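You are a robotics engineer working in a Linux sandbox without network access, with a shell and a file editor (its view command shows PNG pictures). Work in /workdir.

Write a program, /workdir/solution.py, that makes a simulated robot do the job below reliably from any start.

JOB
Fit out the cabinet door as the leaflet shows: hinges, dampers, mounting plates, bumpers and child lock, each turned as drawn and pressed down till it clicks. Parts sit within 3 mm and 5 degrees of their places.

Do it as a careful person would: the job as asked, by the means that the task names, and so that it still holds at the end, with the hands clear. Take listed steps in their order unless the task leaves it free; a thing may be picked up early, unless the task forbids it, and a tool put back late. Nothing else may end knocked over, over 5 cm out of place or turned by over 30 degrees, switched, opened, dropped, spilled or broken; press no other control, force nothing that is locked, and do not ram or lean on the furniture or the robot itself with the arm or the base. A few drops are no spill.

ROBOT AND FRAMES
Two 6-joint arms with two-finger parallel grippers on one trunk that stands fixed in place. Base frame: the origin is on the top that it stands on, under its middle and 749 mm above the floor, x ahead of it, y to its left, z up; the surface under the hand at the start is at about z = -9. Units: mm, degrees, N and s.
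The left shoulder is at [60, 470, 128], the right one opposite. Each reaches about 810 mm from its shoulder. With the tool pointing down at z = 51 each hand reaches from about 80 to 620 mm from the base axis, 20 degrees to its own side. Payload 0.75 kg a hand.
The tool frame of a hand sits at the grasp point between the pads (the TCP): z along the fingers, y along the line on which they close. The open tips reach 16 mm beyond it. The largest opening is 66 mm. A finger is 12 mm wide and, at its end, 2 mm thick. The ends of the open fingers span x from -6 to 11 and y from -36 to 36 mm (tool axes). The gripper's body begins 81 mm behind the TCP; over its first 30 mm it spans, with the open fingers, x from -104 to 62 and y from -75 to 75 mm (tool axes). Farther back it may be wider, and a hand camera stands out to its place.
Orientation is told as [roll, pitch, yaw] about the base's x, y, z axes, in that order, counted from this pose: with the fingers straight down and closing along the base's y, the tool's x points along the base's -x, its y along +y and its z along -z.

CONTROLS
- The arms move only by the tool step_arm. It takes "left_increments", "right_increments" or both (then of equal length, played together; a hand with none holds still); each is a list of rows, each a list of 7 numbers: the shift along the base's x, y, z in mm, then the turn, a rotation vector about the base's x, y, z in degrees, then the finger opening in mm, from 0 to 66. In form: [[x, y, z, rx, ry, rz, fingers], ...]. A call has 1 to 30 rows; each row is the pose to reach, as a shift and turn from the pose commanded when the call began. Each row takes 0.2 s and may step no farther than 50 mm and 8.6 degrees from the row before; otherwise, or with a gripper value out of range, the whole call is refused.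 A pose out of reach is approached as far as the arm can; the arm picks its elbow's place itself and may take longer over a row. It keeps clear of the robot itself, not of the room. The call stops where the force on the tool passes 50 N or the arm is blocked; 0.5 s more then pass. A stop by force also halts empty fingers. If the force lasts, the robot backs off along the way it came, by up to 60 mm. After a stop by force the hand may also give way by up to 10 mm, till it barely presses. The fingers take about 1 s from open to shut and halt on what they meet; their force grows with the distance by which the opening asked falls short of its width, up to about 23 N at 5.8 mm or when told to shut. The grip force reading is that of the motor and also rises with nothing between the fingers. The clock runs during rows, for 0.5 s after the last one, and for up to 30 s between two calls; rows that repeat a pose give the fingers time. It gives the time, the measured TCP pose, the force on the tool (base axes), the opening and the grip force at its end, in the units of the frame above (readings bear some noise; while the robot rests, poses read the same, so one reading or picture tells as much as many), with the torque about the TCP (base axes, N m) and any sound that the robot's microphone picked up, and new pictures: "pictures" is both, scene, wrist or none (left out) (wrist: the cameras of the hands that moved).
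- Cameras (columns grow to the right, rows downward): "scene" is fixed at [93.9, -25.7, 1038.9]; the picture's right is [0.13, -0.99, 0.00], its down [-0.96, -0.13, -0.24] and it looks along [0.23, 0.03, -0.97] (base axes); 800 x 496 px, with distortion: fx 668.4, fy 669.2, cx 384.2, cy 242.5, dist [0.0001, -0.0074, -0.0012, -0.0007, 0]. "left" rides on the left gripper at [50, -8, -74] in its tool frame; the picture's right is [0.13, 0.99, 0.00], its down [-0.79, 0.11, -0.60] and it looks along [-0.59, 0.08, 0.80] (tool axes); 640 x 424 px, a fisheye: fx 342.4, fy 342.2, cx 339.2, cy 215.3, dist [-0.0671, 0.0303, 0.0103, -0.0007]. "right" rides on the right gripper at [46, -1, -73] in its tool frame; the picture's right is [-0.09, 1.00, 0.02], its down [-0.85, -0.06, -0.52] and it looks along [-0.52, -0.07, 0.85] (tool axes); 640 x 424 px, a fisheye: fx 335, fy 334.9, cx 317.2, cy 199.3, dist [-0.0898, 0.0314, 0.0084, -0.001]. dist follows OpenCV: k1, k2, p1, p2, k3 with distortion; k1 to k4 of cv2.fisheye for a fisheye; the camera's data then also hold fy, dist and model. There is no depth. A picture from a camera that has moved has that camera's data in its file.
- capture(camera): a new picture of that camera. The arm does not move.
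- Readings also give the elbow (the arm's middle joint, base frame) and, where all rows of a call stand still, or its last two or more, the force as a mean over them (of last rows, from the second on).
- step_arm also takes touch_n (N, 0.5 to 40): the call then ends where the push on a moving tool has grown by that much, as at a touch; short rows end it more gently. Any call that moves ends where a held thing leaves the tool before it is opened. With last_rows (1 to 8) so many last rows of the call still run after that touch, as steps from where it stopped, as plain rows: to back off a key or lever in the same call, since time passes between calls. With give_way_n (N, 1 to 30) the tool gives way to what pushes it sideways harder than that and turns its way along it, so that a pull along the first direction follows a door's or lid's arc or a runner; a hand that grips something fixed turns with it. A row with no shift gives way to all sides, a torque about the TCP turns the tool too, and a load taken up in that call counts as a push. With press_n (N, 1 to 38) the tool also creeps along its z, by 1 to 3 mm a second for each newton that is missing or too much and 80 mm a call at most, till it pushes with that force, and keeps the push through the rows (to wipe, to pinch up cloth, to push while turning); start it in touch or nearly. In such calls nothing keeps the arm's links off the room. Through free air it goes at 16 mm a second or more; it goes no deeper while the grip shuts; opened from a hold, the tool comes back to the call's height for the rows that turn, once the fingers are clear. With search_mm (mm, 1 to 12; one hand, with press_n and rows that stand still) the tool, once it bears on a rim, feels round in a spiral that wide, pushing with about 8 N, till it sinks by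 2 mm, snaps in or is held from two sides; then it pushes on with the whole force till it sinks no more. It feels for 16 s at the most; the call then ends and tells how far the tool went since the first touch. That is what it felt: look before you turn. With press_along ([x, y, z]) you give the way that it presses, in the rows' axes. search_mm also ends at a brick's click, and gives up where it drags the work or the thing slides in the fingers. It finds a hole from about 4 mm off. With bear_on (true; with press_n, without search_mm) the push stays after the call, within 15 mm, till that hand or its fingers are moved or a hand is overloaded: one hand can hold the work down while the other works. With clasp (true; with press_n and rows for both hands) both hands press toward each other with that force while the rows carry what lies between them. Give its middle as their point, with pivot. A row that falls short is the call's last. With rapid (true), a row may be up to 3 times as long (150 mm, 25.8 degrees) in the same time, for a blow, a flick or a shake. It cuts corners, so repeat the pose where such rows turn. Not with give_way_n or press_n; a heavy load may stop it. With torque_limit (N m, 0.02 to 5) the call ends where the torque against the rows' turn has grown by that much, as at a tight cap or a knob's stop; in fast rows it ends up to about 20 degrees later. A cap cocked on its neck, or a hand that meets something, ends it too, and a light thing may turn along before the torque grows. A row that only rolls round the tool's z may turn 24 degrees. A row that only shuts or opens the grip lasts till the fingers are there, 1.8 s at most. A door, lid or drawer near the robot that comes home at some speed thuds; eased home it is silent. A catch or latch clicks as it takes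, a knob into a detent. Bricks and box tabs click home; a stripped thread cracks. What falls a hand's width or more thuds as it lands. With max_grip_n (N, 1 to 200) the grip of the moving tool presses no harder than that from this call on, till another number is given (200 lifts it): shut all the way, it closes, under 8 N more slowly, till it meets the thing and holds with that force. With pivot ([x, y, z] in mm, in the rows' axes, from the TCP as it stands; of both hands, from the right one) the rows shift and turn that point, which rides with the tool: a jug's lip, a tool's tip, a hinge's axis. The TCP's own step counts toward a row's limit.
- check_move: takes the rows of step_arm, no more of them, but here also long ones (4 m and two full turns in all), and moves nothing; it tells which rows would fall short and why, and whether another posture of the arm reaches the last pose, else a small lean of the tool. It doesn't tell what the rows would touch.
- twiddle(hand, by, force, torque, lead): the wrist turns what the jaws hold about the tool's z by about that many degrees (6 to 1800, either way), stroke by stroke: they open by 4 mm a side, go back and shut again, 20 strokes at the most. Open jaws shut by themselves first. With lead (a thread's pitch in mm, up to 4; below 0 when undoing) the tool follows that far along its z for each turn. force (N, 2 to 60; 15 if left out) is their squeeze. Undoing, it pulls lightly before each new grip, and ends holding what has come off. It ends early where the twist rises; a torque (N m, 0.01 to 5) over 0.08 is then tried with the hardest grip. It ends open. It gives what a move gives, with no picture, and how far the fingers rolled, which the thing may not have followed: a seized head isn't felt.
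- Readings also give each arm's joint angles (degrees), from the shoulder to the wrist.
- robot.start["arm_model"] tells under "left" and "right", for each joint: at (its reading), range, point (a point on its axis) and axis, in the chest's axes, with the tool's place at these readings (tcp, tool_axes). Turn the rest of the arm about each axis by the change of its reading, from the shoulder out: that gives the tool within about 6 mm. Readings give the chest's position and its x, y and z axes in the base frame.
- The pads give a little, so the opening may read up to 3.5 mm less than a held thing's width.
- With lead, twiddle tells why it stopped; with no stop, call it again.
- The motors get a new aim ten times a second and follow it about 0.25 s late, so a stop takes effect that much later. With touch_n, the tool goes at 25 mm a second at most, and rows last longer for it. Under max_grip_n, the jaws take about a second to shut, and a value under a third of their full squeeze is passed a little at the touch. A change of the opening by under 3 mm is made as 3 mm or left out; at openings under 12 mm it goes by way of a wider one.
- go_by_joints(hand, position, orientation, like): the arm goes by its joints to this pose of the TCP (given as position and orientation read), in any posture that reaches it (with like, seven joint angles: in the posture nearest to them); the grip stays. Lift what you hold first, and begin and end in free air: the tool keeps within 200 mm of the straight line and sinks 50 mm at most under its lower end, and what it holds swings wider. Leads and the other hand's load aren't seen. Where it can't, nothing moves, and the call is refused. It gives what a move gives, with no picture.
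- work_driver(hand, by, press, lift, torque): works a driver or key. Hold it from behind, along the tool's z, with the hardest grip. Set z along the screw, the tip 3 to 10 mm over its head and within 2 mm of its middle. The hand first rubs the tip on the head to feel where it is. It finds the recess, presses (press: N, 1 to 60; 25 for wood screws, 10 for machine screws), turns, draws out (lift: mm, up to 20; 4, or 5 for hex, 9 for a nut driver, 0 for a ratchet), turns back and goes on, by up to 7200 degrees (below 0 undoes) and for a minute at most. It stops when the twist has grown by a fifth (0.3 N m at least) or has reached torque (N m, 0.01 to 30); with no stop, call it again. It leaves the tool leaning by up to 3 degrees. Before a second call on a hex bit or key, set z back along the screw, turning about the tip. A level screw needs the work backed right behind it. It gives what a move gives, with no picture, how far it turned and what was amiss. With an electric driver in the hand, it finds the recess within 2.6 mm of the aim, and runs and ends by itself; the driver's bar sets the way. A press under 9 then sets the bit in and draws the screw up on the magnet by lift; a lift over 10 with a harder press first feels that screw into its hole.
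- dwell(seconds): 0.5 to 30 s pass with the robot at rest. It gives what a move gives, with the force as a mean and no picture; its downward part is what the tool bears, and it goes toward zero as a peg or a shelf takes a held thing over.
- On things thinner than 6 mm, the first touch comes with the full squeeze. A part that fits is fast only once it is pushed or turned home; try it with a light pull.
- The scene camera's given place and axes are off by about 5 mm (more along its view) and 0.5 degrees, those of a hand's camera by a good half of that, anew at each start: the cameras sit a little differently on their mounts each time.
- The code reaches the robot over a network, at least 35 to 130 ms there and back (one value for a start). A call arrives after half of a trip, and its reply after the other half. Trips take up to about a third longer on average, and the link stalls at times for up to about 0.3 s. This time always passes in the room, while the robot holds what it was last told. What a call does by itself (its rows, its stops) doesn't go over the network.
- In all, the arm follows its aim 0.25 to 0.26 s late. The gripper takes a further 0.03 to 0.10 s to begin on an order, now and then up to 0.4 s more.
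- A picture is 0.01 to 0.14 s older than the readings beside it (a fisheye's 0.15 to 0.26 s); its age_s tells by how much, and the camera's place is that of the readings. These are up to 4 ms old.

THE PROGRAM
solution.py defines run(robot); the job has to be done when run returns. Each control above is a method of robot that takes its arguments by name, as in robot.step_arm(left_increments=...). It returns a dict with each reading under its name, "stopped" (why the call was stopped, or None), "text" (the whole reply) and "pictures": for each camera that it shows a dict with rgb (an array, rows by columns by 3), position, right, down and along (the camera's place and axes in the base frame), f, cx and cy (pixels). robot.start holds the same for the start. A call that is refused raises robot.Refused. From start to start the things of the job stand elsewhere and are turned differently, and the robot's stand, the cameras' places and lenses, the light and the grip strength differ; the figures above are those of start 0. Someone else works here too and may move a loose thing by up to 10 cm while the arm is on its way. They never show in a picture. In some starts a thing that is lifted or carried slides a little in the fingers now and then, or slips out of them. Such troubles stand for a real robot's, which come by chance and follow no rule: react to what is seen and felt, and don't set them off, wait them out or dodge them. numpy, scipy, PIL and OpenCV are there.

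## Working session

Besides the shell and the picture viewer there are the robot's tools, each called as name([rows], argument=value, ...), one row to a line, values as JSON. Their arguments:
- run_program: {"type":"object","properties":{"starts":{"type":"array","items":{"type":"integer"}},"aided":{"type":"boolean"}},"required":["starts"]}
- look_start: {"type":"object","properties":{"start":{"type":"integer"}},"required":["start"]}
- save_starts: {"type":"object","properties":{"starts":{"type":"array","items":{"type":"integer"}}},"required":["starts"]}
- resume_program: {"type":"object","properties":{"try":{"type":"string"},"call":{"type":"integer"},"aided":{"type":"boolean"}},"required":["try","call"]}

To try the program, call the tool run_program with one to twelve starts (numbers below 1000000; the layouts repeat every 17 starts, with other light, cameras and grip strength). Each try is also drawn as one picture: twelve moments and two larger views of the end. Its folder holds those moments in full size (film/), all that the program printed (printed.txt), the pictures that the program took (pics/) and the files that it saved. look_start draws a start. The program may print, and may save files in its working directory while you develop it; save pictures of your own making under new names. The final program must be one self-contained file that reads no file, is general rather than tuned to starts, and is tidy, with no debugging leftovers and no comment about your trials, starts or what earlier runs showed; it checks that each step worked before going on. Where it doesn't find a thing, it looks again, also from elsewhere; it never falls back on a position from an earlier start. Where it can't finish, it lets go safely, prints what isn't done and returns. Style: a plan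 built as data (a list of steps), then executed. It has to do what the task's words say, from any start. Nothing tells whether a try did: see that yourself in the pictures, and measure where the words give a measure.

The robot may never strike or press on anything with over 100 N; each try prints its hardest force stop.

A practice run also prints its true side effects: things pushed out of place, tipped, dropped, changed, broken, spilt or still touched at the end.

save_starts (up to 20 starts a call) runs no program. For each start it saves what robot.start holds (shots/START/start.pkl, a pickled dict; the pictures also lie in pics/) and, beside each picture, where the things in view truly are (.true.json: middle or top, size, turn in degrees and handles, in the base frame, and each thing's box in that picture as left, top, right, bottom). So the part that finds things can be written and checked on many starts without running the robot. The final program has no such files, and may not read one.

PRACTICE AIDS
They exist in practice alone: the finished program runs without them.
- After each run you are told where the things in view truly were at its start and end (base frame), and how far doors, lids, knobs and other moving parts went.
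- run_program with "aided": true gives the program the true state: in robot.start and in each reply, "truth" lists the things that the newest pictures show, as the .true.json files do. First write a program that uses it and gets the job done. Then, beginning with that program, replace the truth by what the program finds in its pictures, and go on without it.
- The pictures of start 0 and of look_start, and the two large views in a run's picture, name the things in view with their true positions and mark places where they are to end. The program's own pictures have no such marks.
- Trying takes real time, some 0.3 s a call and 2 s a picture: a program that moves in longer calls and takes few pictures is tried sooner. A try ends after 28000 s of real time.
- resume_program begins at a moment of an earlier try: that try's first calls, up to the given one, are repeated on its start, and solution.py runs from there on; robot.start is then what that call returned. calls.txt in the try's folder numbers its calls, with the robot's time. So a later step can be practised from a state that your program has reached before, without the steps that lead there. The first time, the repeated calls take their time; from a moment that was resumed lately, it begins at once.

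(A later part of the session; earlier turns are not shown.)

```bash
cd /workdir && ls && wc -l src/* exp/* && cat build.sh
```

```text
build.sh
dev
exp
pics
runs
shots
solution.py
src
start0
tmp
    84 src/10_geometry.py
   175 src/20_solids.py
   148 src/30_models.py
   157 src/40_vision.py
   154 src/50_kinematics.py
   133 src/60_arm.py
   200 src/70_world.py
   111 src/72_calibrate.py
   106 src/74_survey.py
   227 src/76_parts.py
   278 src/80_planner.py
   203 src/84_handling.py
   108 src/90_job.py
    28 exp/collect.py
    35 exp/common.py
    59 exp/debug.py
    59 exp/phys.py
    63 exp/phys2.py
  2328 total
#!/bin/bash
# build.sh        -> final (lines ending in #D stripped);  build.sh dev -> with debug lines
cd /workdir
if [ -n "$1" ]; then cat src/*.py exp/debug.py > solution.py; else cat src/*.py | grep -v '#D$' > solution.py; fi
python3 -c "exec(open('/workdir/solution.py').read())" && wc -l solution.py
```

```bash
cd /workdir && cat src/84_handling.py src/90_job.py exp/debug.py
```

```text
# ---------------------------------------------------------------- taking, setting down and pressing parts

def check_slabs(world, arm):
    """Takes a picture; returns it with the slabs' fits, unless one of them has been moved."""
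    view, before = world.look(arm), {slab: slab.pose for slab in world.slabs.values()}
    fits = {slab: watch(world, slab, [view]) for slab in before}
    for slab, T in before.items():
        if slab.pose is not T:
            raise Trouble(f"the {slab.kind} has been moved")
    return view, fits


def approach(world, arm, T):
    """Brings the tool to a pose among the things, checking from above and from there that they are as they were."""
    goal = arm.solve(T)
    above = world.aloft(arm, goal, world.CRUISE)
    if arm.pose_at(above)[2, 3] > T[2, 3] + 15:
        world.travel(arm, above)
        check_slabs(world, arm)
    world.travel(arm, goal)
    return check_slabs(world, arm)


def check_grip(arm):
    if not arm.grasp.width * (0.5 if arm.grasp.rough else 0.9) - 2.5 < arm.gap or arm.gap < 1.5:
        kind, arm.load = arm.load.kind, None
        raise Trouble(f"the {kind} is not in the {arm.side} hand")


def check_load(arm, view):
    """Finds how the load sits between the fingers, across the line of sight."""
    check_grip(arm)
    load, sight = arm.load, unit(TIP - apply(inverse(view.tool), view.eye))
    across = unit(np.cross(Y, sight))
    pinch = inverse(load.pose) @ pose(np.c_[across, np.cross(sight, across), sight], TIP)
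    prior = stiffness((3, 1, 0.1), 8, pinch) if arm.grasp.rough else stiffness((3, 0.5, 0.1), (0.7, 5, 1), pinch)
    fits = [fit_shape(load.shape, view.tool @ load.pose @ pinch @ pose(turn(Y, degrees), mm * X) @ inverse(pinch),
                      [view.varied(screens=view.screens[:1])], prior, (8, 5, 3, 2))
            for degrees in (0, -10, 10) for mm in (0, -3.5, 3.5)]
    fit = max(fits, key=lambda fit: fit.score + 0.03 * (fit is fits[0]))
    say("load", "%.2f/%d" % (fit.score, fit.merit), "#%d" % [f is fit for f in fits].index(True), degs(offset_of(inverse(view.tool) @ fit.pose @ pinch, load.pose @ pinch)), "gap", arm.gap)  #D
    keep("load", [view], None, kind=load.kind, pose=fit.pose, before=view.tool @ load.pose)  #D
    if fit.score > 0.4:
        load.pose = inverse(view.tool) @ fit.pose
    else:
        arm.grasp = replace(arm.grasp, rough=True)


def withdraw(arm, opening):
    arm.grip(opening)
    arm.slide(backed(arm.tool, RETREAT), 8)


def pick(world, part, hold):
    """Takes a part and lifts it clear."""
    arm, grasp = hold.arm, replace(hold.grasp, pose=inverse(part.pose) @ hold.place.pose @ hold.grasp.pose)
    arm.opening = hold.opening
    view, _ = approach(world, arm, backed(part.pose @ grasp.pose, RETREAT))
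    upright = pose(part.pose[:3, :3].T, part.shape.centre)
    fit = fit_shape(part.shape, part.pose, [world.screened(view, part)], stiffness((0.5, 0.5, 0.05), (0.3, 0.3, 1), upright), (5, 3, 2))
    say("pick", "%.2f/%d" % (fit.score, fit.merit), degs(offset_of(fit.pose @ upright, part.pose @ upright)))  #D
    keep("pick", [view], world, kind=part.kind, pose=fit.pose)  #D
    if fit.merit < -4:
        raise Trouble(f"the {part.kind} has been moved")
    if fit.merit > 3:
        part.pose = fit.pose
    arm.creep(backed(part.pose @ grasp.pose, distance) for distance in (26, 21, 16, 11, 7, 3.5, 0))
    say("  at", degs(offset_of(arm.tool @ pose(None, TIP), part.pose @ grasp.pose @ pose(None, TIP))), arm.force)  #D
    arm.grip(0)
    say("  shut", degs(offset_of(arm.tool @ pose(None, TIP), part.pose @ grasp.pose @ pose(None, TIP))), arm.force, "gap %.1f/%.1f" % (arm.gap, grasp.width))  #D
    if arm.gap < max(1.5, grasp.width / 2 - 2.5):
        withdraw(arm, hold.opening)
        world.searched.append(part.centre)
        raise Trouble(f"the fingers missed the {part.kind}")
    miss = offset_of(arm.tool, part.pose @ grasp.pose) * [1, 0, 1, 0, 1, 0]
    arm.load = Thing(part.kind, part.shape, inverse(nudged(grasp.pose, miss)))
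    arm.grasp = replace(grasp, width=arm.gap + 1, rough=grasp.rough or not -4 < arm.gap - grasp.width < 2)
    world.parts.remove(part)
    arm.slide(shifted(arm.tool, 35 * Z), 5)


def hover(world, hold):
    """Brings the load over its place; returns the place's pose as the hand's camera sees it."""
    arm, place = hold.arm, hold.place
    before = arm.load.pose
    view, fits = approach(world, arm, shifted(place.pose, (place.depth + 18) * Z) @ inverse(before))
    check_load(arm, view)
    if np.greater(apart(before, arm.load.pose), (5, 6)).any() or arm.grasp.rough and place.depth:
        raise Trouble(f"the {arm.load.kind} has slid in the fingers")
    if place.slab is None:
        return place.pose
    if fits[place.slab].score < 0.45:
        world.stale = True
        raise Trouble(f"the {place.slab.kind} is not where it was")
    say("  seat", degs(offset_of(fits[place.slab].pose @ inverse(place.slab.pose) @ place.pose, place.pose)))  #D
    return fits[place.slab].pose @ inverse(place.slab.pose) @ place.pose


def load_offset(arm, goal):
    return (arm.tool @ arm.load.pose - goal)[:3, 3]


def over(arm, goal, height):
    """The tool's pose with the load that high over a goal."""
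    return shifted(goal, height * Z) @ inverse(arm.load.pose)


def touch_down(arm, goal, heights):
    """Lowers the load through these heights over a goal till something bears it; returns the height that it has then."""
    for height in heights:
        arm.push(over(arm, goal, height))
        if load_offset(arm, goal)[2] > height + 2.8:
            break
    return load_offset(arm, goal)[2]


def gauge(world, arm, mouth, depth):
    """Touches the load down beside its hole, which tells how far along the line of sight it sits."""
    beside = shifted(mouth, 3.5 * mouth[:3, 0])
    arm.creep(over(arm, beside, height) for height in (14, 10, 7, 4))
    height = touch_down(arm, beside, np.arange(1.5, -10, -2))
    sight = unit(mouth[:3, 3] - depth * Z - apply(arm.tool, world.calibration.mount(arm.side)[:3, 3]))
    say("  gauge", load_offset(arm, beside), "sight %.2f" % sight[2], arm.force)  #D
    arm.load.pose = shifted(arm.load.pose, -height * (sight / min(sight[2], -0.5) * [1, 1, 0] + Z) @ arm.tool[:3, :3])
    arm.slide(shifted(arm.tool, 10 * Z))
    if abs(height) > 7:
        raise Trouble(f"the {arm.load.kind} does not meet the rim of its hole")


def drive(arm, goal, depth):
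    """Pushes the load, which has entered its hole, as far as it goes gently; returns whether that is far enough."""
    force, clicks, height = 2, arm.clicks, load_offset(arm, goal)[2]
    while force < 11 and arm.clicks == clicks and height > 0.5:
        arm.push(over(arm, goal, max(height - depth / 5, 0)), force, arm.load.pose[:3, 3])
        before, height = height, load_offset(arm, goal)[2]
        force += 4 * (before - height < 1)
        note("%d:%.1f" % (force, height))  #D
        if height < 2.2:
            break
    return arm.clicks > clicks or -2.5 < height < 0.55 * depth


def insert(world, arm, goal, depth):
    """Taps the load down wherever its hole is likeliest to be, until it goes in."""
    mouth = shifted(goal, depth * Z)
    gauge(world, arm, mouth, depth)
    offsets = np.array([(x, y, 0) for x in np.arange(-4, 4.1, 0.25) for y in np.arange(-4, 4.1, 0.25)])
    odds = (1 + (offsets ** 2).sum(1) / 2) ** -2.5

    def catch(offset):
        return 0.9 * np.exp(-(np.linalg.norm((offsets - offset)[:, :2], axis=1) / 0.85) ** 4)

    for _ in range(12):
        offset = max(offsets, key=lambda offset: odds @ catch(offset))
        aim = shifted(mouth, offset)
        arm.creep(over(arm, aim, height) for height in (7.5, 5, 3, 1.2))
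        height = touch_down(arm, aim, (-1.5, -4.5))
        odds *= 1 - catch(load_offset(arm, mouth))
        say("  tap", offset[:2], load_offset(arm, mouth), degs(offset_of(arm.tool @ arm.load.pose, mouth))[3:], arm.force)  #D
        if height < -1.2 and drive(arm, shifted(goal, load_offset(arm, goal) * [1, 1, 0]), depth):
            return
        arm.slide(shifted(arm.tool, (10 - load_offset(arm, mouth)[2]) * Z), 6)
        check_grip(arm)
    raise Trouble(f"the {arm.load.kind} does not go in")


def set_down(world, hold):
    """Puts the load in its place and lets go of it."""
    arm, depth, goal = hold.arm, hold.place.depth, hover(world, hold)
    clicks = arm.clicks
    if depth:
        insert(world, arm, goal, depth)
    else:
        arm.creep(over(arm, goal, height) for height in (13, 9, 5))
        touch_down(arm, goal, np.arange(2, -12, -2))
    say("  down", load_offset(arm, goal), arm.force, "clicks", arm.clicks - clicks)  #D
    arm.push(arm.tool)
    world.parts.append(Thing(arm.load.kind, arm.load.shape, arm.tool @ arm.load.pose, arm.clicks > clicks))
    arm.load = None
    withdraw(arm, hold.opening)
    world.parts[-1].clicked = arm.clicks > clicks


def press(world, part, hold):
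    """Presses a part down with the shut fingertips, ever harder, till it clicks."""
    arm, seat = hold.arm, hold.place
    arm.opening = 0.0
    approach(world, arm, shifted(seat.pose, 25 * Z) @ hold.grasp.pose)
    T, clicks = shifted(seat.pose, max(part.pose[2, 3] - seat.pose[2, 3], 0) * Z) @ hold.grasp.pose, arm.clicks
    arm.creep(shifted(T, height * Z) for height in (15, 11, 7, 4, 1.5))
    for force in range(2, 39, 4):
        arm.push(T, force)
        note("%d:%.1f" % (force, arm.tool[2, 3] - (seat.pose @ hold.grasp.pose)[2, 3]))  #D
        if arm.clicks > clicks or apart(arm.tool, T)[0] > seat.pose[2, 3] - part.pose[2, 3] + 8:
            break
    say("press", arm.side, "tilt %d" % angle(T[:3, 2], -Z), (arm.tool - T)[:3, 3], arm.force, "clicks", arm.clicks - clicks)  #D
    arm.push(T)
    arm.slide(shifted(T, 25 * Z), 8)
    part.clicked = arm.clicks > clicks
    if not part.clicked:
        raise Trouble(f"the {part.kind} does not click")


# ---------------------------------------------------------------- the job

def seat_of(world, kind, index):
    T = world.door.pose @ pose(None, np.multiply(SEATS[kind][index], world.scale))
    return Place(T, 0, HANDLING[kind].depth * world.scale, world.door, True)


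def sits(part, seat, height):
    """Whether a part stands in a seat, turned as it should be and at most that much too high."""
    offset = (part.pose - seat.pose)[:3, 3]
    degrees = angle(part.pose[:3, 2], Z) if part.kind == "bumper" else apart(part.pose, seat.pose)[1]
    return np.linalg.norm(offset[:2]) < 2.5 and -2.5 < offset[2] < height and degrees < 9


def choose_part(world, kind, index):
    """The part for a seat, such that the ways of all parts of its kind are short."""
    seats = [seat_of(world, kind, i).pose[:3, 3] for i in range(COUNTS[kind])]
    parts = [part for part in world.parts if part.kind == kind]

    def effort(order):
        ways = [np.linalg.norm(part.pose[:3, 3] - seat) for part, seat in zip(order, seats) if part]
        return sum(way ** 2 - 1e6 * (way < 8) for way in ways)

    return min(itertools.permutations(parts + [None] * (len(seats) - len(parts))), key=effort)[index]


def obstacle(world, part, seat):
    """A loose part that lies too near a seat, if any."""
    cloud = placed(part.shape.cloud, seat.pose)
    return next((other for other in world.parts if other is not part and not other.clicked and other.gaps(cloud).min() < 6), None)


def get_bearings(world):
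    """Calibrates both arms on the door, and finds the leaflet and the boards."""
    world.forget()
    for arm in world.arms[::-1]:
        world.park(arm)
    slanted = [view for arm in world.arms for view in calibrate(world, arm)]
    world.fixtures.append(find_leaflet(world, list(map(world.posed, slanted))))
    views = [view for arm in world.arms[::-1] for view in overflight(world, arm)]
    find_boards(world, views)
    for view in views:
        resight(world, world.posed(view))
    views = list(map(world.posed, views))
    say("bearings", "scale %.3f" % world.scale, world.door.centre.round(), len(world.slabs), len(world.calibration.sightings))  #D
    keep("survey", views, world)  #D
    seek_parts(world, views)


def fit_part(world, kind, index):
    """Does whatever is next to get a part into this seat; returns whether it is there and has clicked."""
    if holder := next((arm for arm in world.arms if arm.load), None):
        check_load(holder, world.look(holder))
        seat = seat_of(world, holder.load.kind, index if holder.load.kind == kind else 0)
        return set_down(world, plan_release(world, holder, seat))
    if not (part := choose_part(world, kind, index)):
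        return survey(world)
    if not (part := examine(world, part.centre, [kind], part)):
        raise Trouble(f"the {kind} is not where it was")
    seat = seat_of(world, kind, index)
    if part.clicked and sits(part, seat, 2):
        return True
    part.clicked = False
    if sits(part, seat, 0.7 * seat.depth):
        return press(world, part, plan_press(world, part, seat))
    if other := obstacle(world, part, seat):
        if other := examine(world, other.centre, [other.kind], other):
            hold = plan_pick(world, other, seat_of(world, other.kind, 0))
            pick(world, other, hold)
            hold.arm.grasp.rough = True
        return False
    return pick(world, part, plan_pick(world, part, seat))


def recover(world):
    for arm in world.arms:
        if not arm.anchored:
            arm.follow([arm.raised(arm.joints, height) for height in (15, 30, 45)], 10)
            arm.anchor()
    if world.stale:
        world.stale = False
        survey(world)


PLAN = [(kind, index) for kind, seats in SEATS.items() for index in range(len(seats))]


def run(robot):
    robot = spy(robot)  #D
    world = World(robot)
    for arm in world.arms:
        arm.anchor()
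    if not restore(world):  #D
      get_bearings(world)
    store(world)  #D
    for kind, index in PLAN:
        say("=====", kind, index)  #D
        for _ in range(20):
            try:
                recover(world)
                if fit_part(world, kind, index):
                    break
            except (Trouble, robot.Refused) as trouble:
                say("TROUBLE", trouble)
        else:
            print("not done:", kind, index)
    for arm in world.arms:
        world.park(arm)


import pickle, time, os
np.set_printoptions(precision=1, suppress=True, linewidth=200)
DBG = dict(n=0, notes=[], k=0, robot=None, world=None)
class Spy:
    def __init__(s, robot):
        s.r = robot; s.start = s.last = robot.start; s.Refused = robot.Refused; s.n = 0; s.truth = []
    def __getattr__(s, k):
        def f(**kw):
            r = getattr(s.r, k)(**kw); s.n += 1
            if 't' in r: s.last = r
            if r.get('truth'): s.truth = r['truth']
            for l in r['text'].splitlines():
                if l.startswith('heard'): note('<' + l + '>')
            return r
        return f
def spy(robot):
    DBG['robot'] = Spy(robot); return DBG['robot']
def note(s): DBG['notes'].append(s)
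def say(*a):
    r = DBG['robot']
    print('%4d %4d' % (r.last['t'], r.n) if r else '', *a, '{' + ' '.join(DBG['notes']) + '}' if DBG['notes'] else '', flush=True); DBG['notes'].clear()
    DBG['n'] += a[0] == 'TROUBLE'
    if r and (r.last['t'] > 3000 or DBG['n'] > 16): os._exit(0)
def degs(o): return np.r_[o[:3], np.degrees(o[3:])]
def show(h):
    T = h.place.pose @ h.grasp.pose
    return '%s t%d%s o%.0f c%.1f' % ('SEAT' if h.place.final else 'HOLDER' if h.place.depth else '(%d,%d)up%s' % (*h.place.pose[:2, 3], ''.join('%+d' % round(x) for x in h.place.pose[2, :3])), angle(T[:3, 2], -Z), '^' if T[2, 0] > .1 else 'v' if T[2, 0] < -.1 else '', (h.opening - h.grasp.width) / 2, h.cost)
def describe(M):
    return ' | '.join('%s%.0f %s > %s' % (b.arm.side[0].upper() + '~' * b.grasp.rough, b.grasp.width, '' if a is None else show(a) if i == 0 else show(a).split(' ', 1)[1], show(b)) for i, (a, b) in enumerate(M))
def pack(v):
    return dict(png=cv2.imencode('.jpg', v.rgb, [cv2.IMWRITE_JPEG_QUALITY, 97, cv2.IMWRITE_JPEG_SAMPLING_FACTOR, 0x111111])[1], f=v.focal[0], fy=v.focal[1], cx=v.middle[0], cy=v.middle[1], dist=v.distortion[3::-1], side=v.side, joints=v.joints, gap=v.gap)
def world_state(w):
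    c = w.calibration
    return dict(v={k: getattr(c, k) for k in ('blocks', 'values', 'expected', 'spreads', 'mounts')}, scale=w.scale, slabs={n: (t.kind, t.pose) for n, t in w.slabs.items()}, parts=[(p.kind, p.pose, p.clicked) for p in w.parts],
                leaf=[(t.shape.solids[0].points, t.pose) for t in w.fixtures if t.kind == 'leaflet'], loads=[a.load and (a.load.kind, a.load.pose, vars(a.grasp)) for a in w.arms])
def world_restore(w, S):
    vars(w.calibration).update(copy.deepcopy(S['v'])); w.scale = S['scale']; w.shapes = {k: nominal_shape(k).scaled(w.scale) for k in MODELS}
    w.slabs = {n: Thing(k, w.shapes[k], T) for n, (k, T) in S['slabs'].items()}; w.parts = [Thing(k, w.shapes[k], T, c) for k, T, c in S['parts']]
    w.fixtures += [Thing('leaflet', Shape([Solid(P, 'white')], spacing=500), T) for P, T in S['leaf']]
    for a, l in zip(w.arms, S['loads']):
        if l: a.load = Thing(l[0], w.shapes[l[0]], l[1]); a.grasp = Grasp(**l[2]); a.opening = 0.
def keep(tag, views, world, **kw):
    r = DBG['robot']
    if not r: return
    DBG['world'] = world = world or DBG['world']
    start = {**r.start, 'pictures': {k: {**p, 'rgb': None} for k, p in r.start['pictures'].items()}}
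    pickle.dump(dict(views=[pack(v) for v in views], world=world_state(world), truth=r.truth, start=start, **kw), open('k%04d_%s.pkl' % (r.n, tag), 'wb'))
def start_key(start): return '/workdir/tmp/world_%d_%d_%d.pkl' % (start['left_position'][0] * 10, start['right_position'][2] * 10, start['pictures']['left']['f'] * 10)
def restore(w):
    DBG['world'] = w
    if not os.path.exists('/workdir/tmp/USE_CACHE') or not os.path.exists(start_key(w.robot.start)): return False
    world_restore(w, pickle.load(open(start_key(w.robot.start), 'rb')))
    for a in w.arms[::-1]: w.park(a)
    return True
def store(w):
    try: pickle.dump(world_state(w), open(start_key(w.robot.start), 'wb'))
    except OSError: pickle.dump(world_state(w), open(os.path.basename(start_key(w.robot.start)), 'wb'))
```

```bash
cd /workdir && cat src/10_geometry.py src/20_solids.py src/30_models.py
```

```text
import contextlib
import copy
import functools
import itertools
from dataclasses import dataclass, field, replace

import cv2
import numpy as np
from scipy.spatial import ConvexHull
from scipy.spatial.transform import Rotation

# ---------------------------------------------------------------- geometry

X, Y, Z = np.eye(3)


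def unit(v):
    return v / np.maximum(np.linalg.norm(v, axis=-1, keepdims=True), 1e-12)


def turn(axis, degrees):
    """Rotation matrix about an axis."""
    return cv2.Rodrigues(np.asarray(axis, float) * np.radians(degrees))[0]


def rotvec(rotation):
    """Rotation vector, in radians."""
    return Rotation.from_matrix(rotation).as_rotvec()


def angle(a, b):
    """Degrees between two directions."""
    return np.degrees(np.arccos(np.clip(unit(a) @ unit(b), -1, 1)))


def pose(rotation=None, position=(0, 0, 0)):
    result = np.eye(4)
    if rotation is not None:
        result[:3, :3] = rotation
    result[:3, 3] = position
    return result


def inverse(T):
    return pose(T[:3, :3].T, -T[:3, :3].T @ T[:3, 3])


def apply(T, points):
    return np.asarray(points, float) @ T[:3, :3].T + T[:3, 3]


def shifted(T, offset):
    return pose(T[:3, :3], T[:3, 3] + offset)


def nudged(T, step):
    """T shifted (mm) and turned (radians) along its own axes."""
    return T @ pose(cv2.Rodrigues(np.asarray(step[3:6], float))[0], step[:3])


def offset_of(T, base):
    """The step that nudges base into T."""
    relative = inverse(base) @ T
    return np.r_[relative[:3, 3], rotvec(relative[:3, :3])]


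def apart(A, B):
    """Millimetres and degrees between two poses."""
    step = offset_of(A, B)
    return np.linalg.norm(step[:3]), np.degrees(np.linalg.norm(step[3:]))


def heading(T):
    return np.degrees(np.arctan2(T[1, 0], T[0, 0]))


def stiffness(mm, degrees, frame=np.eye(4)):
    """Information matrix of a pose that is known to so many mm and degrees at a frame that rides on it."""
    weights = 1 / np.r_[np.ones(3) * mm, np.radians(np.ones(3) * degrees)] ** 2
    axes = frame[:3, :3].T
    carry = np.block([[axes, np.cross(frame[:3, 3], axes)], [np.zeros((3, 3)), axes]])
    return carry.T @ np.diag(weights) @ carry


# ---------------------------------------------------------------- solids

class Solid:
    """A convex piece of a thing; bevel is the radius of its edges."""

    def __init__(self, points, material, bevel=0.0):
        hull = ConvexHull(np.asarray(points, float))
        self.points = hull.points[hull.vertices]
        self.planes = np.unique(hull.equations.round(5), axis=0)
        self.material, self.bevel = material, bevel
        self.centre = (self.points.min(0) + self.points.max(0)) / 2
        self.radius = np.linalg.norm(self.points - self.centre, axis=1).max()

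    def scaled(self, scale):
        other = copy.copy(self)
        other.points, other.planes = self.points * scale, self.planes * (1, 1, 1, scale)
        other.centre, other.radius = self.centre * scale, self.radius * scale
        return other

    def distance(self, points):
        """Lower bound of the distance to the solid, negative inside."""
        return (points @ self.planes[:, :3].T + self.planes[:, 3]).max(-1)

    def cast(self, eye, rays, margin=0.0):
        """How far each unit ray runs from the eye till it meets the solid, grown by margin."""
        depths = np.full(len(rays), np.inf)
        way = self.centre - eye
        near = np.flatnonzero(way @ way - (rays @ way) ** 2 < (self.radius + 2 * abs(margin)) ** 2)
        if len(near):
            rate = self.planes[:, :3] @ rays[near].T
            crossing = (margin - self.planes[:, :3] @ eye - self.planes[:, 3])[:, None] / np.where(rate == 0, 1e-9, rate)
            enter, leave = np.where(rate < 0, crossing, 0).max(0), np.where(rate < 0, np.inf, crossing).min(0)
            depths[near] = np.where(leave > enter, enter, np.inf)
        return depths

    def edges(self):
        """Ends and adjoining face normals of each edge."""
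        hull = ConvexHull(self.points)
        for face, neighbours in enumerate(hull.neighbors):
            for corner, other in enumerate(neighbours):
                first, second = hull.equations[[face, other], :3]
                if other > face and first @ second < 0.9999:
                    yield (*hull.points[np.delete(hull.simplices[face], corner)], first, second)


def box(x, y, z, material, bevel=0.0, chamfer=0.0):
    low, high = np.array([sorted(x), sorted(y), sorted(z)], float).T
    insets = chamfer * (1 - np.eye(3))
    corners = [c for inset in insets for c in itertools.product(*zip(low + inset, high - inset))]
    return Solid(np.unique(corners, axis=0), material, bevel)


def circle(centre, radius, normal=Z, count=32):
    a = np.linspace(0, 2 * np.pi, count, endpoint=False)[:, None]
    return np.asarray(centre, float) + radius * (np.cos(a) * X + np.sin(a) * np.cross(normal, X))


def rectangle(x, y, z):
    return np.array([(x[0], y[0], z), (x[1], y[0], z), (x[1], y[1], z), (x[0], y[1], z)], float)


def rod(start, end, radius, material, bevel=0.0, chamfer=0.0):
    """A cylinder, chamfered at its end."""
    start, end = np.array(start, float), np.array(end, float)
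    axis = unit(end - start)
    count = 32 if radius > 6 else 16
    rings = [(start, radius), (end - chamfer * axis, radius), (end, radius - chamfer)]
    points = np.vstack([circle(centre, r, axis, count) for centre, r in rings])
    return Solid(np.unique(points.round(6), axis=0), material, bevel)


class Shape:
    """Convex solids and flat marks (outline, normal, material), sampled along their edges."""

    def __init__(self, solids, marks=(), spacing=1.0):
        self.solids = solids
        self.marks = [Solid(np.vstack([loop - 11.5 * (material == "hole") * normal, loop + 0.05 * normal]), material)
                      for loop, normal, material in marks]
        self.corners = np.vstack([s.points for s in self.solids])
        self.centre = (self.corners.min(0) + self.corners.max(0)) / 2
        self.half = self.corners.max(0) - self.centre
        self.radius = np.linalg.norm(self.corners - self.centre, axis=1).max()
        samples = [self._exposed(solid, spacing) for solid in self.solids]
        for loop, normal, _ in marks:
            sides = [(a, b, normal, normal) for a, b in zip(loop, np.roll(loop, -1, axis=0))]
            samples.append(self._sample(sides, spacing, 0.0))
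        table = np.vstack(samples)
        self.points, self.tangents, self.first, self.second = (table[:, i:i + 3] for i in (0, 3, 6, 9))
        self.lengths, self.bevels = table[:, 12], table[:, 13]
        bend = (self.first * self.second).sum(1)
        self.flat = bend > 0.99999
        self.sharp = self.flat | (bend < 0.8)
        sparse = self.points[np.unique((self.points / 3).round(), axis=0, return_index=True)[1]]
        self.cloud = np.c_[sparse, np.zeros(len(sparse))]

    def scaled(self, scale):
        other = copy.copy(self)
        for name in ("corners", "centre", "half", "radius", "points", "lengths", "bevels", "cloud"):
            setattr(other, name, getattr(self, name) * scale)
        other.solids = [solid.scaled(scale) for solid in self.solids]
        other.marks = [mark.scaled(scale) for mark in self.marks]
        return other

    @staticmethod
    def _sample(edges, spacing, bevel):
        rows = []
        for a, b, first, second in edges:
            length = np.linalg.norm(b - a)
            count = max(1, round(length / spacing))
            points = a + (np.arange(count)[:, None] + 0.5) / count * (b - a)
            common = np.r_[(b - a) / length, first, second, length / count, bevel]
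            rows.append(np.c_[points, np.tile(common, (count, 1))])
        return np.vstack(rows)

    def _exposed(self, solid, spacing):
        """Edge samples of a solid, without those that are buried or run flush into another."""
        table = self._sample(solid.edges(), spacing, solid.bevel)
        points, first, second = table[:, :3], table[:, 6:9], table[:, 9:12]

        def buried(probes):
            inside = [other.distance(probes) < 0 for other in self.solids if other is not solid]
            return np.any(inside + [np.zeros(len(probes), bool)], axis=0)

        outer, one, two = (buried(points + 0.15 * unit(way)) for way in (first + second, first - second, second - first))
        crease = outer & (one != two)
        table[crease, 13] = 0
        return table[crease | ~(outer | one | two)]

    @property
    def holes(self):
        return [mark for mark in self.marks if mark.material == "hole"]

    def distance(self, points):
        result = np.min([solid.distance(points) for solid in self.solids], axis=0)
        close = np.flatnonzero(result < 3)
        for hole in self.holes if len(close) else ():
            walls = hole.planes[hole.planes[:, 2] < 0.5]
            result[close] = np.maximum(result[close], -(points[close] @ walls[:, :3].T + walls[:, 3]).max(1))
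        return result

    def hides(self, points, eye, margin):
        """Whether the shape, grown by margin, lies between each point and the eye."""
        ranges = np.linalg.norm(points - eye, axis=1)
        rays, way = (points - eye) / ranges[:, None], self.centre - eye
        if not (way @ way - (rays @ way) ** 2 < self.radius ** 2).any():
            return np.zeros(len(points), bool)
        depths = np.min([solid.cast(eye, rays, margin) for solid in self.solids], axis=0)
        hidden = depths < ranges
        for hole in self.holes if hidden.any() else ():
            inside = hidden & (np.linalg.norm(points - hole.centre, axis=1) < hole.radius)
            inside[inside] = hole.distance(points[inside]) < 1
            hidden[inside] = hole.cast(eye, rays[inside], margin) > depths[inside]
        return hidden

    def cast(self, eye, rays):
        """The depth and the material that each ray meets."""
        pieces = self.solids + self.marks
        depths = np.array([piece.cast(eye, rays) for piece in pieces])
        return depths.min(0), np.array([piece.material for piece in pieces])[depths.argmin(0)]

    def outline(self, eye):
        """Indices and places of the edge samples seen from eye, and which of them are contours."""
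        sight = unit(eye - self.points)
        first, second = (sight * self.first).sum(1), (sight * self.second).sum(1)
        contour = (first > 0) != (second > 0)
        index = np.flatnonzero(contour | (self.sharp & (np.minimum(first, second) > 0.12)))
        index = index[~self.hides(self.points[index] + 0.4 * sight[index], eye, -0.04)]
        first, second = self.first[index], self.second[index]
        middle = (first + second) / (1 + (first * second).sum(1, keepdims=True))
        across = unit(np.cross(self.tangents[index], sight[index]))
        across *= np.sign((across * middle).sum(1, keepdims=True))
        outward = np.where(contour[index, None], across, unit(middle))
        return index, self.points[index] + self.bevels[index, None] * (outward - middle), contour[index]


# ---------------------------------------------------------------- the things, in mm at nominal size

DOOR_TOP, BOARD_TOP = 21.0, 24.0
CUP_BORES = [(-90.0, 92.5), (90.0, 92.5)]
BUMPER_BORES = [(-132.0, -98.0), (132.0, -98.0)]
LOCK_BORE = (0.0, -85.0)


def bores(holes, height):
    return [(circle((x, y, height), r, count=32 if r > 6 else 16), Z, "hole") for x, y, r in holes]


def hinge_holes(x, y):
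    return [(x, y, 17.3), (x - 22.5, y - 9.5, 3.7), (x + 22.5, y - 9.5, 3.7)]


def lock_holes(x, y):
    return [(x - 16, y, 4.8), (x + 16, y, 2.7)]


def door_model():
    """Origin on the table under its middle; the hinges sit along +y."""
    solids = [box((-150, 150), (-115, 115), (2, 16), "white")]
    for side in (-1, 1):
        solids += [box((-150, 150), (side * 58, side * 115), (16, DOOR_TOP), "white"),
                   box((side * 93.1, side * 150), (-58, 58), (16, DOOR_TOP), "white")]
    holes = lock_holes(*LOCK_BORE) + [(x, y, 2.4) for x, y in BUMPER_BORES]
    holes += [hole for centre in CUP_BORES for hole in hinge_holes(*centre)]
    return solids, bores(holes, DOOR_TOP) + [(rectangle((-35, 35), (-14, 10), 16), Z, "blue")]


def board_model(side):
    """A board with places for the parts; the left one is the right one's mirror image, without the lock's."""
    solids = [box((-90, 90), (-110, 110), (2, BOARD_TOP), "wood"),
              box((side * 33, side * 51), (-12.3, 2.5), (BOARD_TOP, 36), "wood")]
    holes = [(side * -50, -5, 8.8), (side * -50, -75, 3.2), *hinge_holes(0, 65)] + lock_holes(40, -75) * (side > 0)
    return solids, bores(holes, BOARD_TOP) + [(rectangle((side * 36, side * 48), (-9.3, -0.5), 36), Z, "hole")]


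def hinge_model():
    """Origin under the flange, on the cup's axis; the arm's channel faces +y."""
    wing = [circle((x, y, z), 7, count=16) for x in (-24, 24) for y in (-11.9, -6.9) for z in (0, 2)]
    solids = [rod((0, 0, 0), (0, 0, -11), 17.2, "steel", chamfer=1.2),
              rod((0, 0, 0), (0, 0, 2), 18.3, "steel"),
              Solid(np.vstack(wing), "steel"),
              box((-6.8, 6.8), (3.2, 13.2), (2, 10.8), "grey"),
              box((-8.9, 8.9), (3.0, 16.6), (10.8, 64.6), "steel", 0.8),
              box((-8.9, 8.9), (16.6, 22.3), (17, 21.7), "steel", 0.5)]
    marks = [(rectangle((-6.4, 6.4), (-14.3, -3.5), 2), Z, "hole")]
    marks += [(circle((0, 3, z), 3.2, -Y, 16), -Y, "steel") for z in (34.7, 53.1)]
    for side in (-1, 1):
        solids += [rod((side * 22.5, -9.5, 0), (side * 22.5, -9.5, -10.2), 3.7, "steel", chamfer=0.8),
                   box((side * 6.1, side * 8.9), (16.6, 22.3), (21.7, 66), "steel", 0.5)]
        marks.append((circle((side * 22.5, -9.5, 2.5), 3.7, Z, 16), Z, "steel"))
    return solids, marks


def damper_model():
    """Origin under the middle of the body; the plunger points along +y."""
    solids = [box((-11.9, 11.9), (-8.95, 8.95), (0, 19.2), "grey", chamfer=2.5),
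              box((-6, 6), (-2.9, 6.9), (-7.4, 0), "grey", 0.6),
              rod((0, 8.95, 13.4), (0, 12.5, 13.4), 3.9, "orange", 0.5)]
    return solids, [(rectangle((-4.1, 4.1), (0.85, 8.15), 19.3), Z, "orange")]


def plate_model():
    """Origin under the stem; the dowels point along +y."""
    solids = [box((-5.35, 5.35), (-3.7, 3.7), (0, 52), "steel", 0.7),
              box((-24.8, 24.8), (3.7, 6.3), (22.2, 42.2), "steel", 0.7)]
    solids += [rod((x, 6.3, 32.2), (x, 16.6, 32.2), 4, "white", chamfer=0.8) for x in (-16, 16)]
    return solids, []


def bumper_model():
    """Origin under the head."""
    return [rod((0, 0, 0), (0, 0, 9), 6.9, "brown", chamfer=0.8),
            rod((0, 0, 0), (0, 0, -8), 2.45, "brown", chamfer=0.9)], []


def lock_model():
    """Origin under the middle of the body; the hook points along -y."""
    hook = [(x, y, z) for x in (-7.8, 7.8) for y, z in ((1.9, 30), (-10.7, 30), (-2.1, 40), (1.9, 40))]
    return [box((-23, 23), (-13, 13), (0, 16), "white", chamfer=2.6),
            rod((-16, 0, 0), (-16, 0, -10), 4.7, "white", chamfer=0.9),
            rod((16, 0, 0), (16, 0, -10), 2.7, "white", chamfer=0.9),
            box((-7.8, 7.8), (-2.1, 1.9), (16, 30), "red"), Solid(hook, "red")], []


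ROBOT_COLUMNS = [(0, 0, 115, 60), (0, 0, 900, 25), (60, 470, 170, 78), (60, -470, 170, 78), (60, 470, 9, 98), (60, -470, 9, 98)]
TIP = np.array([3.4, 0.2, 15.85])       # the middle between the fingertips, in the tool frame
FINGER_SECTIONS = [(15.85, -1.57, 8.42, -0.05, 1.7), (-42, -22.4, 19.8, 5.76, 27.5),
                   (-51, -26, 28, 6.6, 31.5), (-66, -28, 30, 8, 34)]


def finger_pair(gap, sections):
    """A stretch of both fingers in the tool frame; a section is z, two x and two distances from the opening."""
    return [Solid([(x, 0.2 + side * (gap / 2 + y), z) for z, x0, x1, y0, y1 in sections
                   for x in (x0, x1) for y in (y0, y1)], "black") for side in (-1, 1)]


def fingers(gap):
    return finger_pair(gap, FINGER_SECTIONS[:2])


def finger_roots(gap):
    return finger_pair(gap, FINGER_SECTIONS[1:])


@functools.cache
def hand_cloud(gap):
    """Points all over the hand in the tool frame, each with the radius that it stands for."""
    rows = []
    for z in (15.85, 13, 10, 7, 4, 0, -4, -8, -13, -18, -24, -30, -36, -42, -51, -58, -66):
        x0, x1, y0, y1 = (np.interp(z, *np.array(FINGER_SECTIONS)[::-1, [0, i]].T) for i in range(1, 5))
        rows += [(x, 0.2 + side * (gap / 2 + y), z, max(0, -z / 20))
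                 for side in (-1, 1) for x in np.linspace(x0, x1, 5) for y in (y0, y1)]
    blocks = [((-30, 24), (-70, 70), (-86, -106)), ((50, 62), (-14, 14), (-78, -100)),
              ((-102, -40), (-16, 16), (-99, -135)), ((-30, 30), (-30, 30), (-120, -230)),
              ((-24, 24), (gap / 2 + 10, gap / 2 + 34), (-74, -74)), ((-24, 24), (-gap / 2 - 10, -gap / 2 - 34), (-74, -74))]
    for block in blocks:
        axes = [np.linspace(a, b, 1 + int(np.ceil(abs(b - a) / 18))) for a, b in block]
        rows += [(*p, 11) for p in itertools.product(*axes) if any(v in ends for v, ends in zip(p, block))]
    return np.array(rows)


SEATS = {
    "hinge": [(x, y, DOOR_TOP) for x, y in CUP_BORES],
    "damper": [(x, y - 10.9, DOOR_TOP + 2) for x, y in CUP_BORES],
    "plate": [(x, y + 20.6, DOOR_TOP + 21.7) for x, y in CUP_BORES],
    "bumper": [(x, y, DOOR_TOP) for x, y in BUMPER_BORES],
    "lock": [(*LOCK_BORE, DOOR_TOP)],
}
HOLDERS = {
    ("left board", "plate"): [pose(turn(Z, yaw), (-42, -4.9, BOARD_TOP)) for yaw in (0, 180)],
    ("right board", "plate"): [pose(turn(Z, yaw), (42, -4.9, BOARD_TOP)) for yaw in (0, 180)],
    ("right board", "lock"): [pose(None, (40, -75, BOARD_TOP))],
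}
COUNTS = {"hinge": 2, "plate": 2, "lock": 1, "damper": 2, "bumper": 2}
BOARDS = ("left board", "right board")
MODELS = {"door": door_model, "left board": lambda: board_model(-1), "right board": lambda: board_model(1),
          "hinge": hinge_model, "damper": damper_model, "plate": plate_model, "bumper": bumper_model, "lock": lock_model}


@functools.cache
def nominal_shape(kind):
    return Shape(*MODELS[kind](), spacing={"hinge": 1.5, "plate": 1.5, "lock": 1.5, "damper": 1, "bumper": 1}.get(kind, 3))
```

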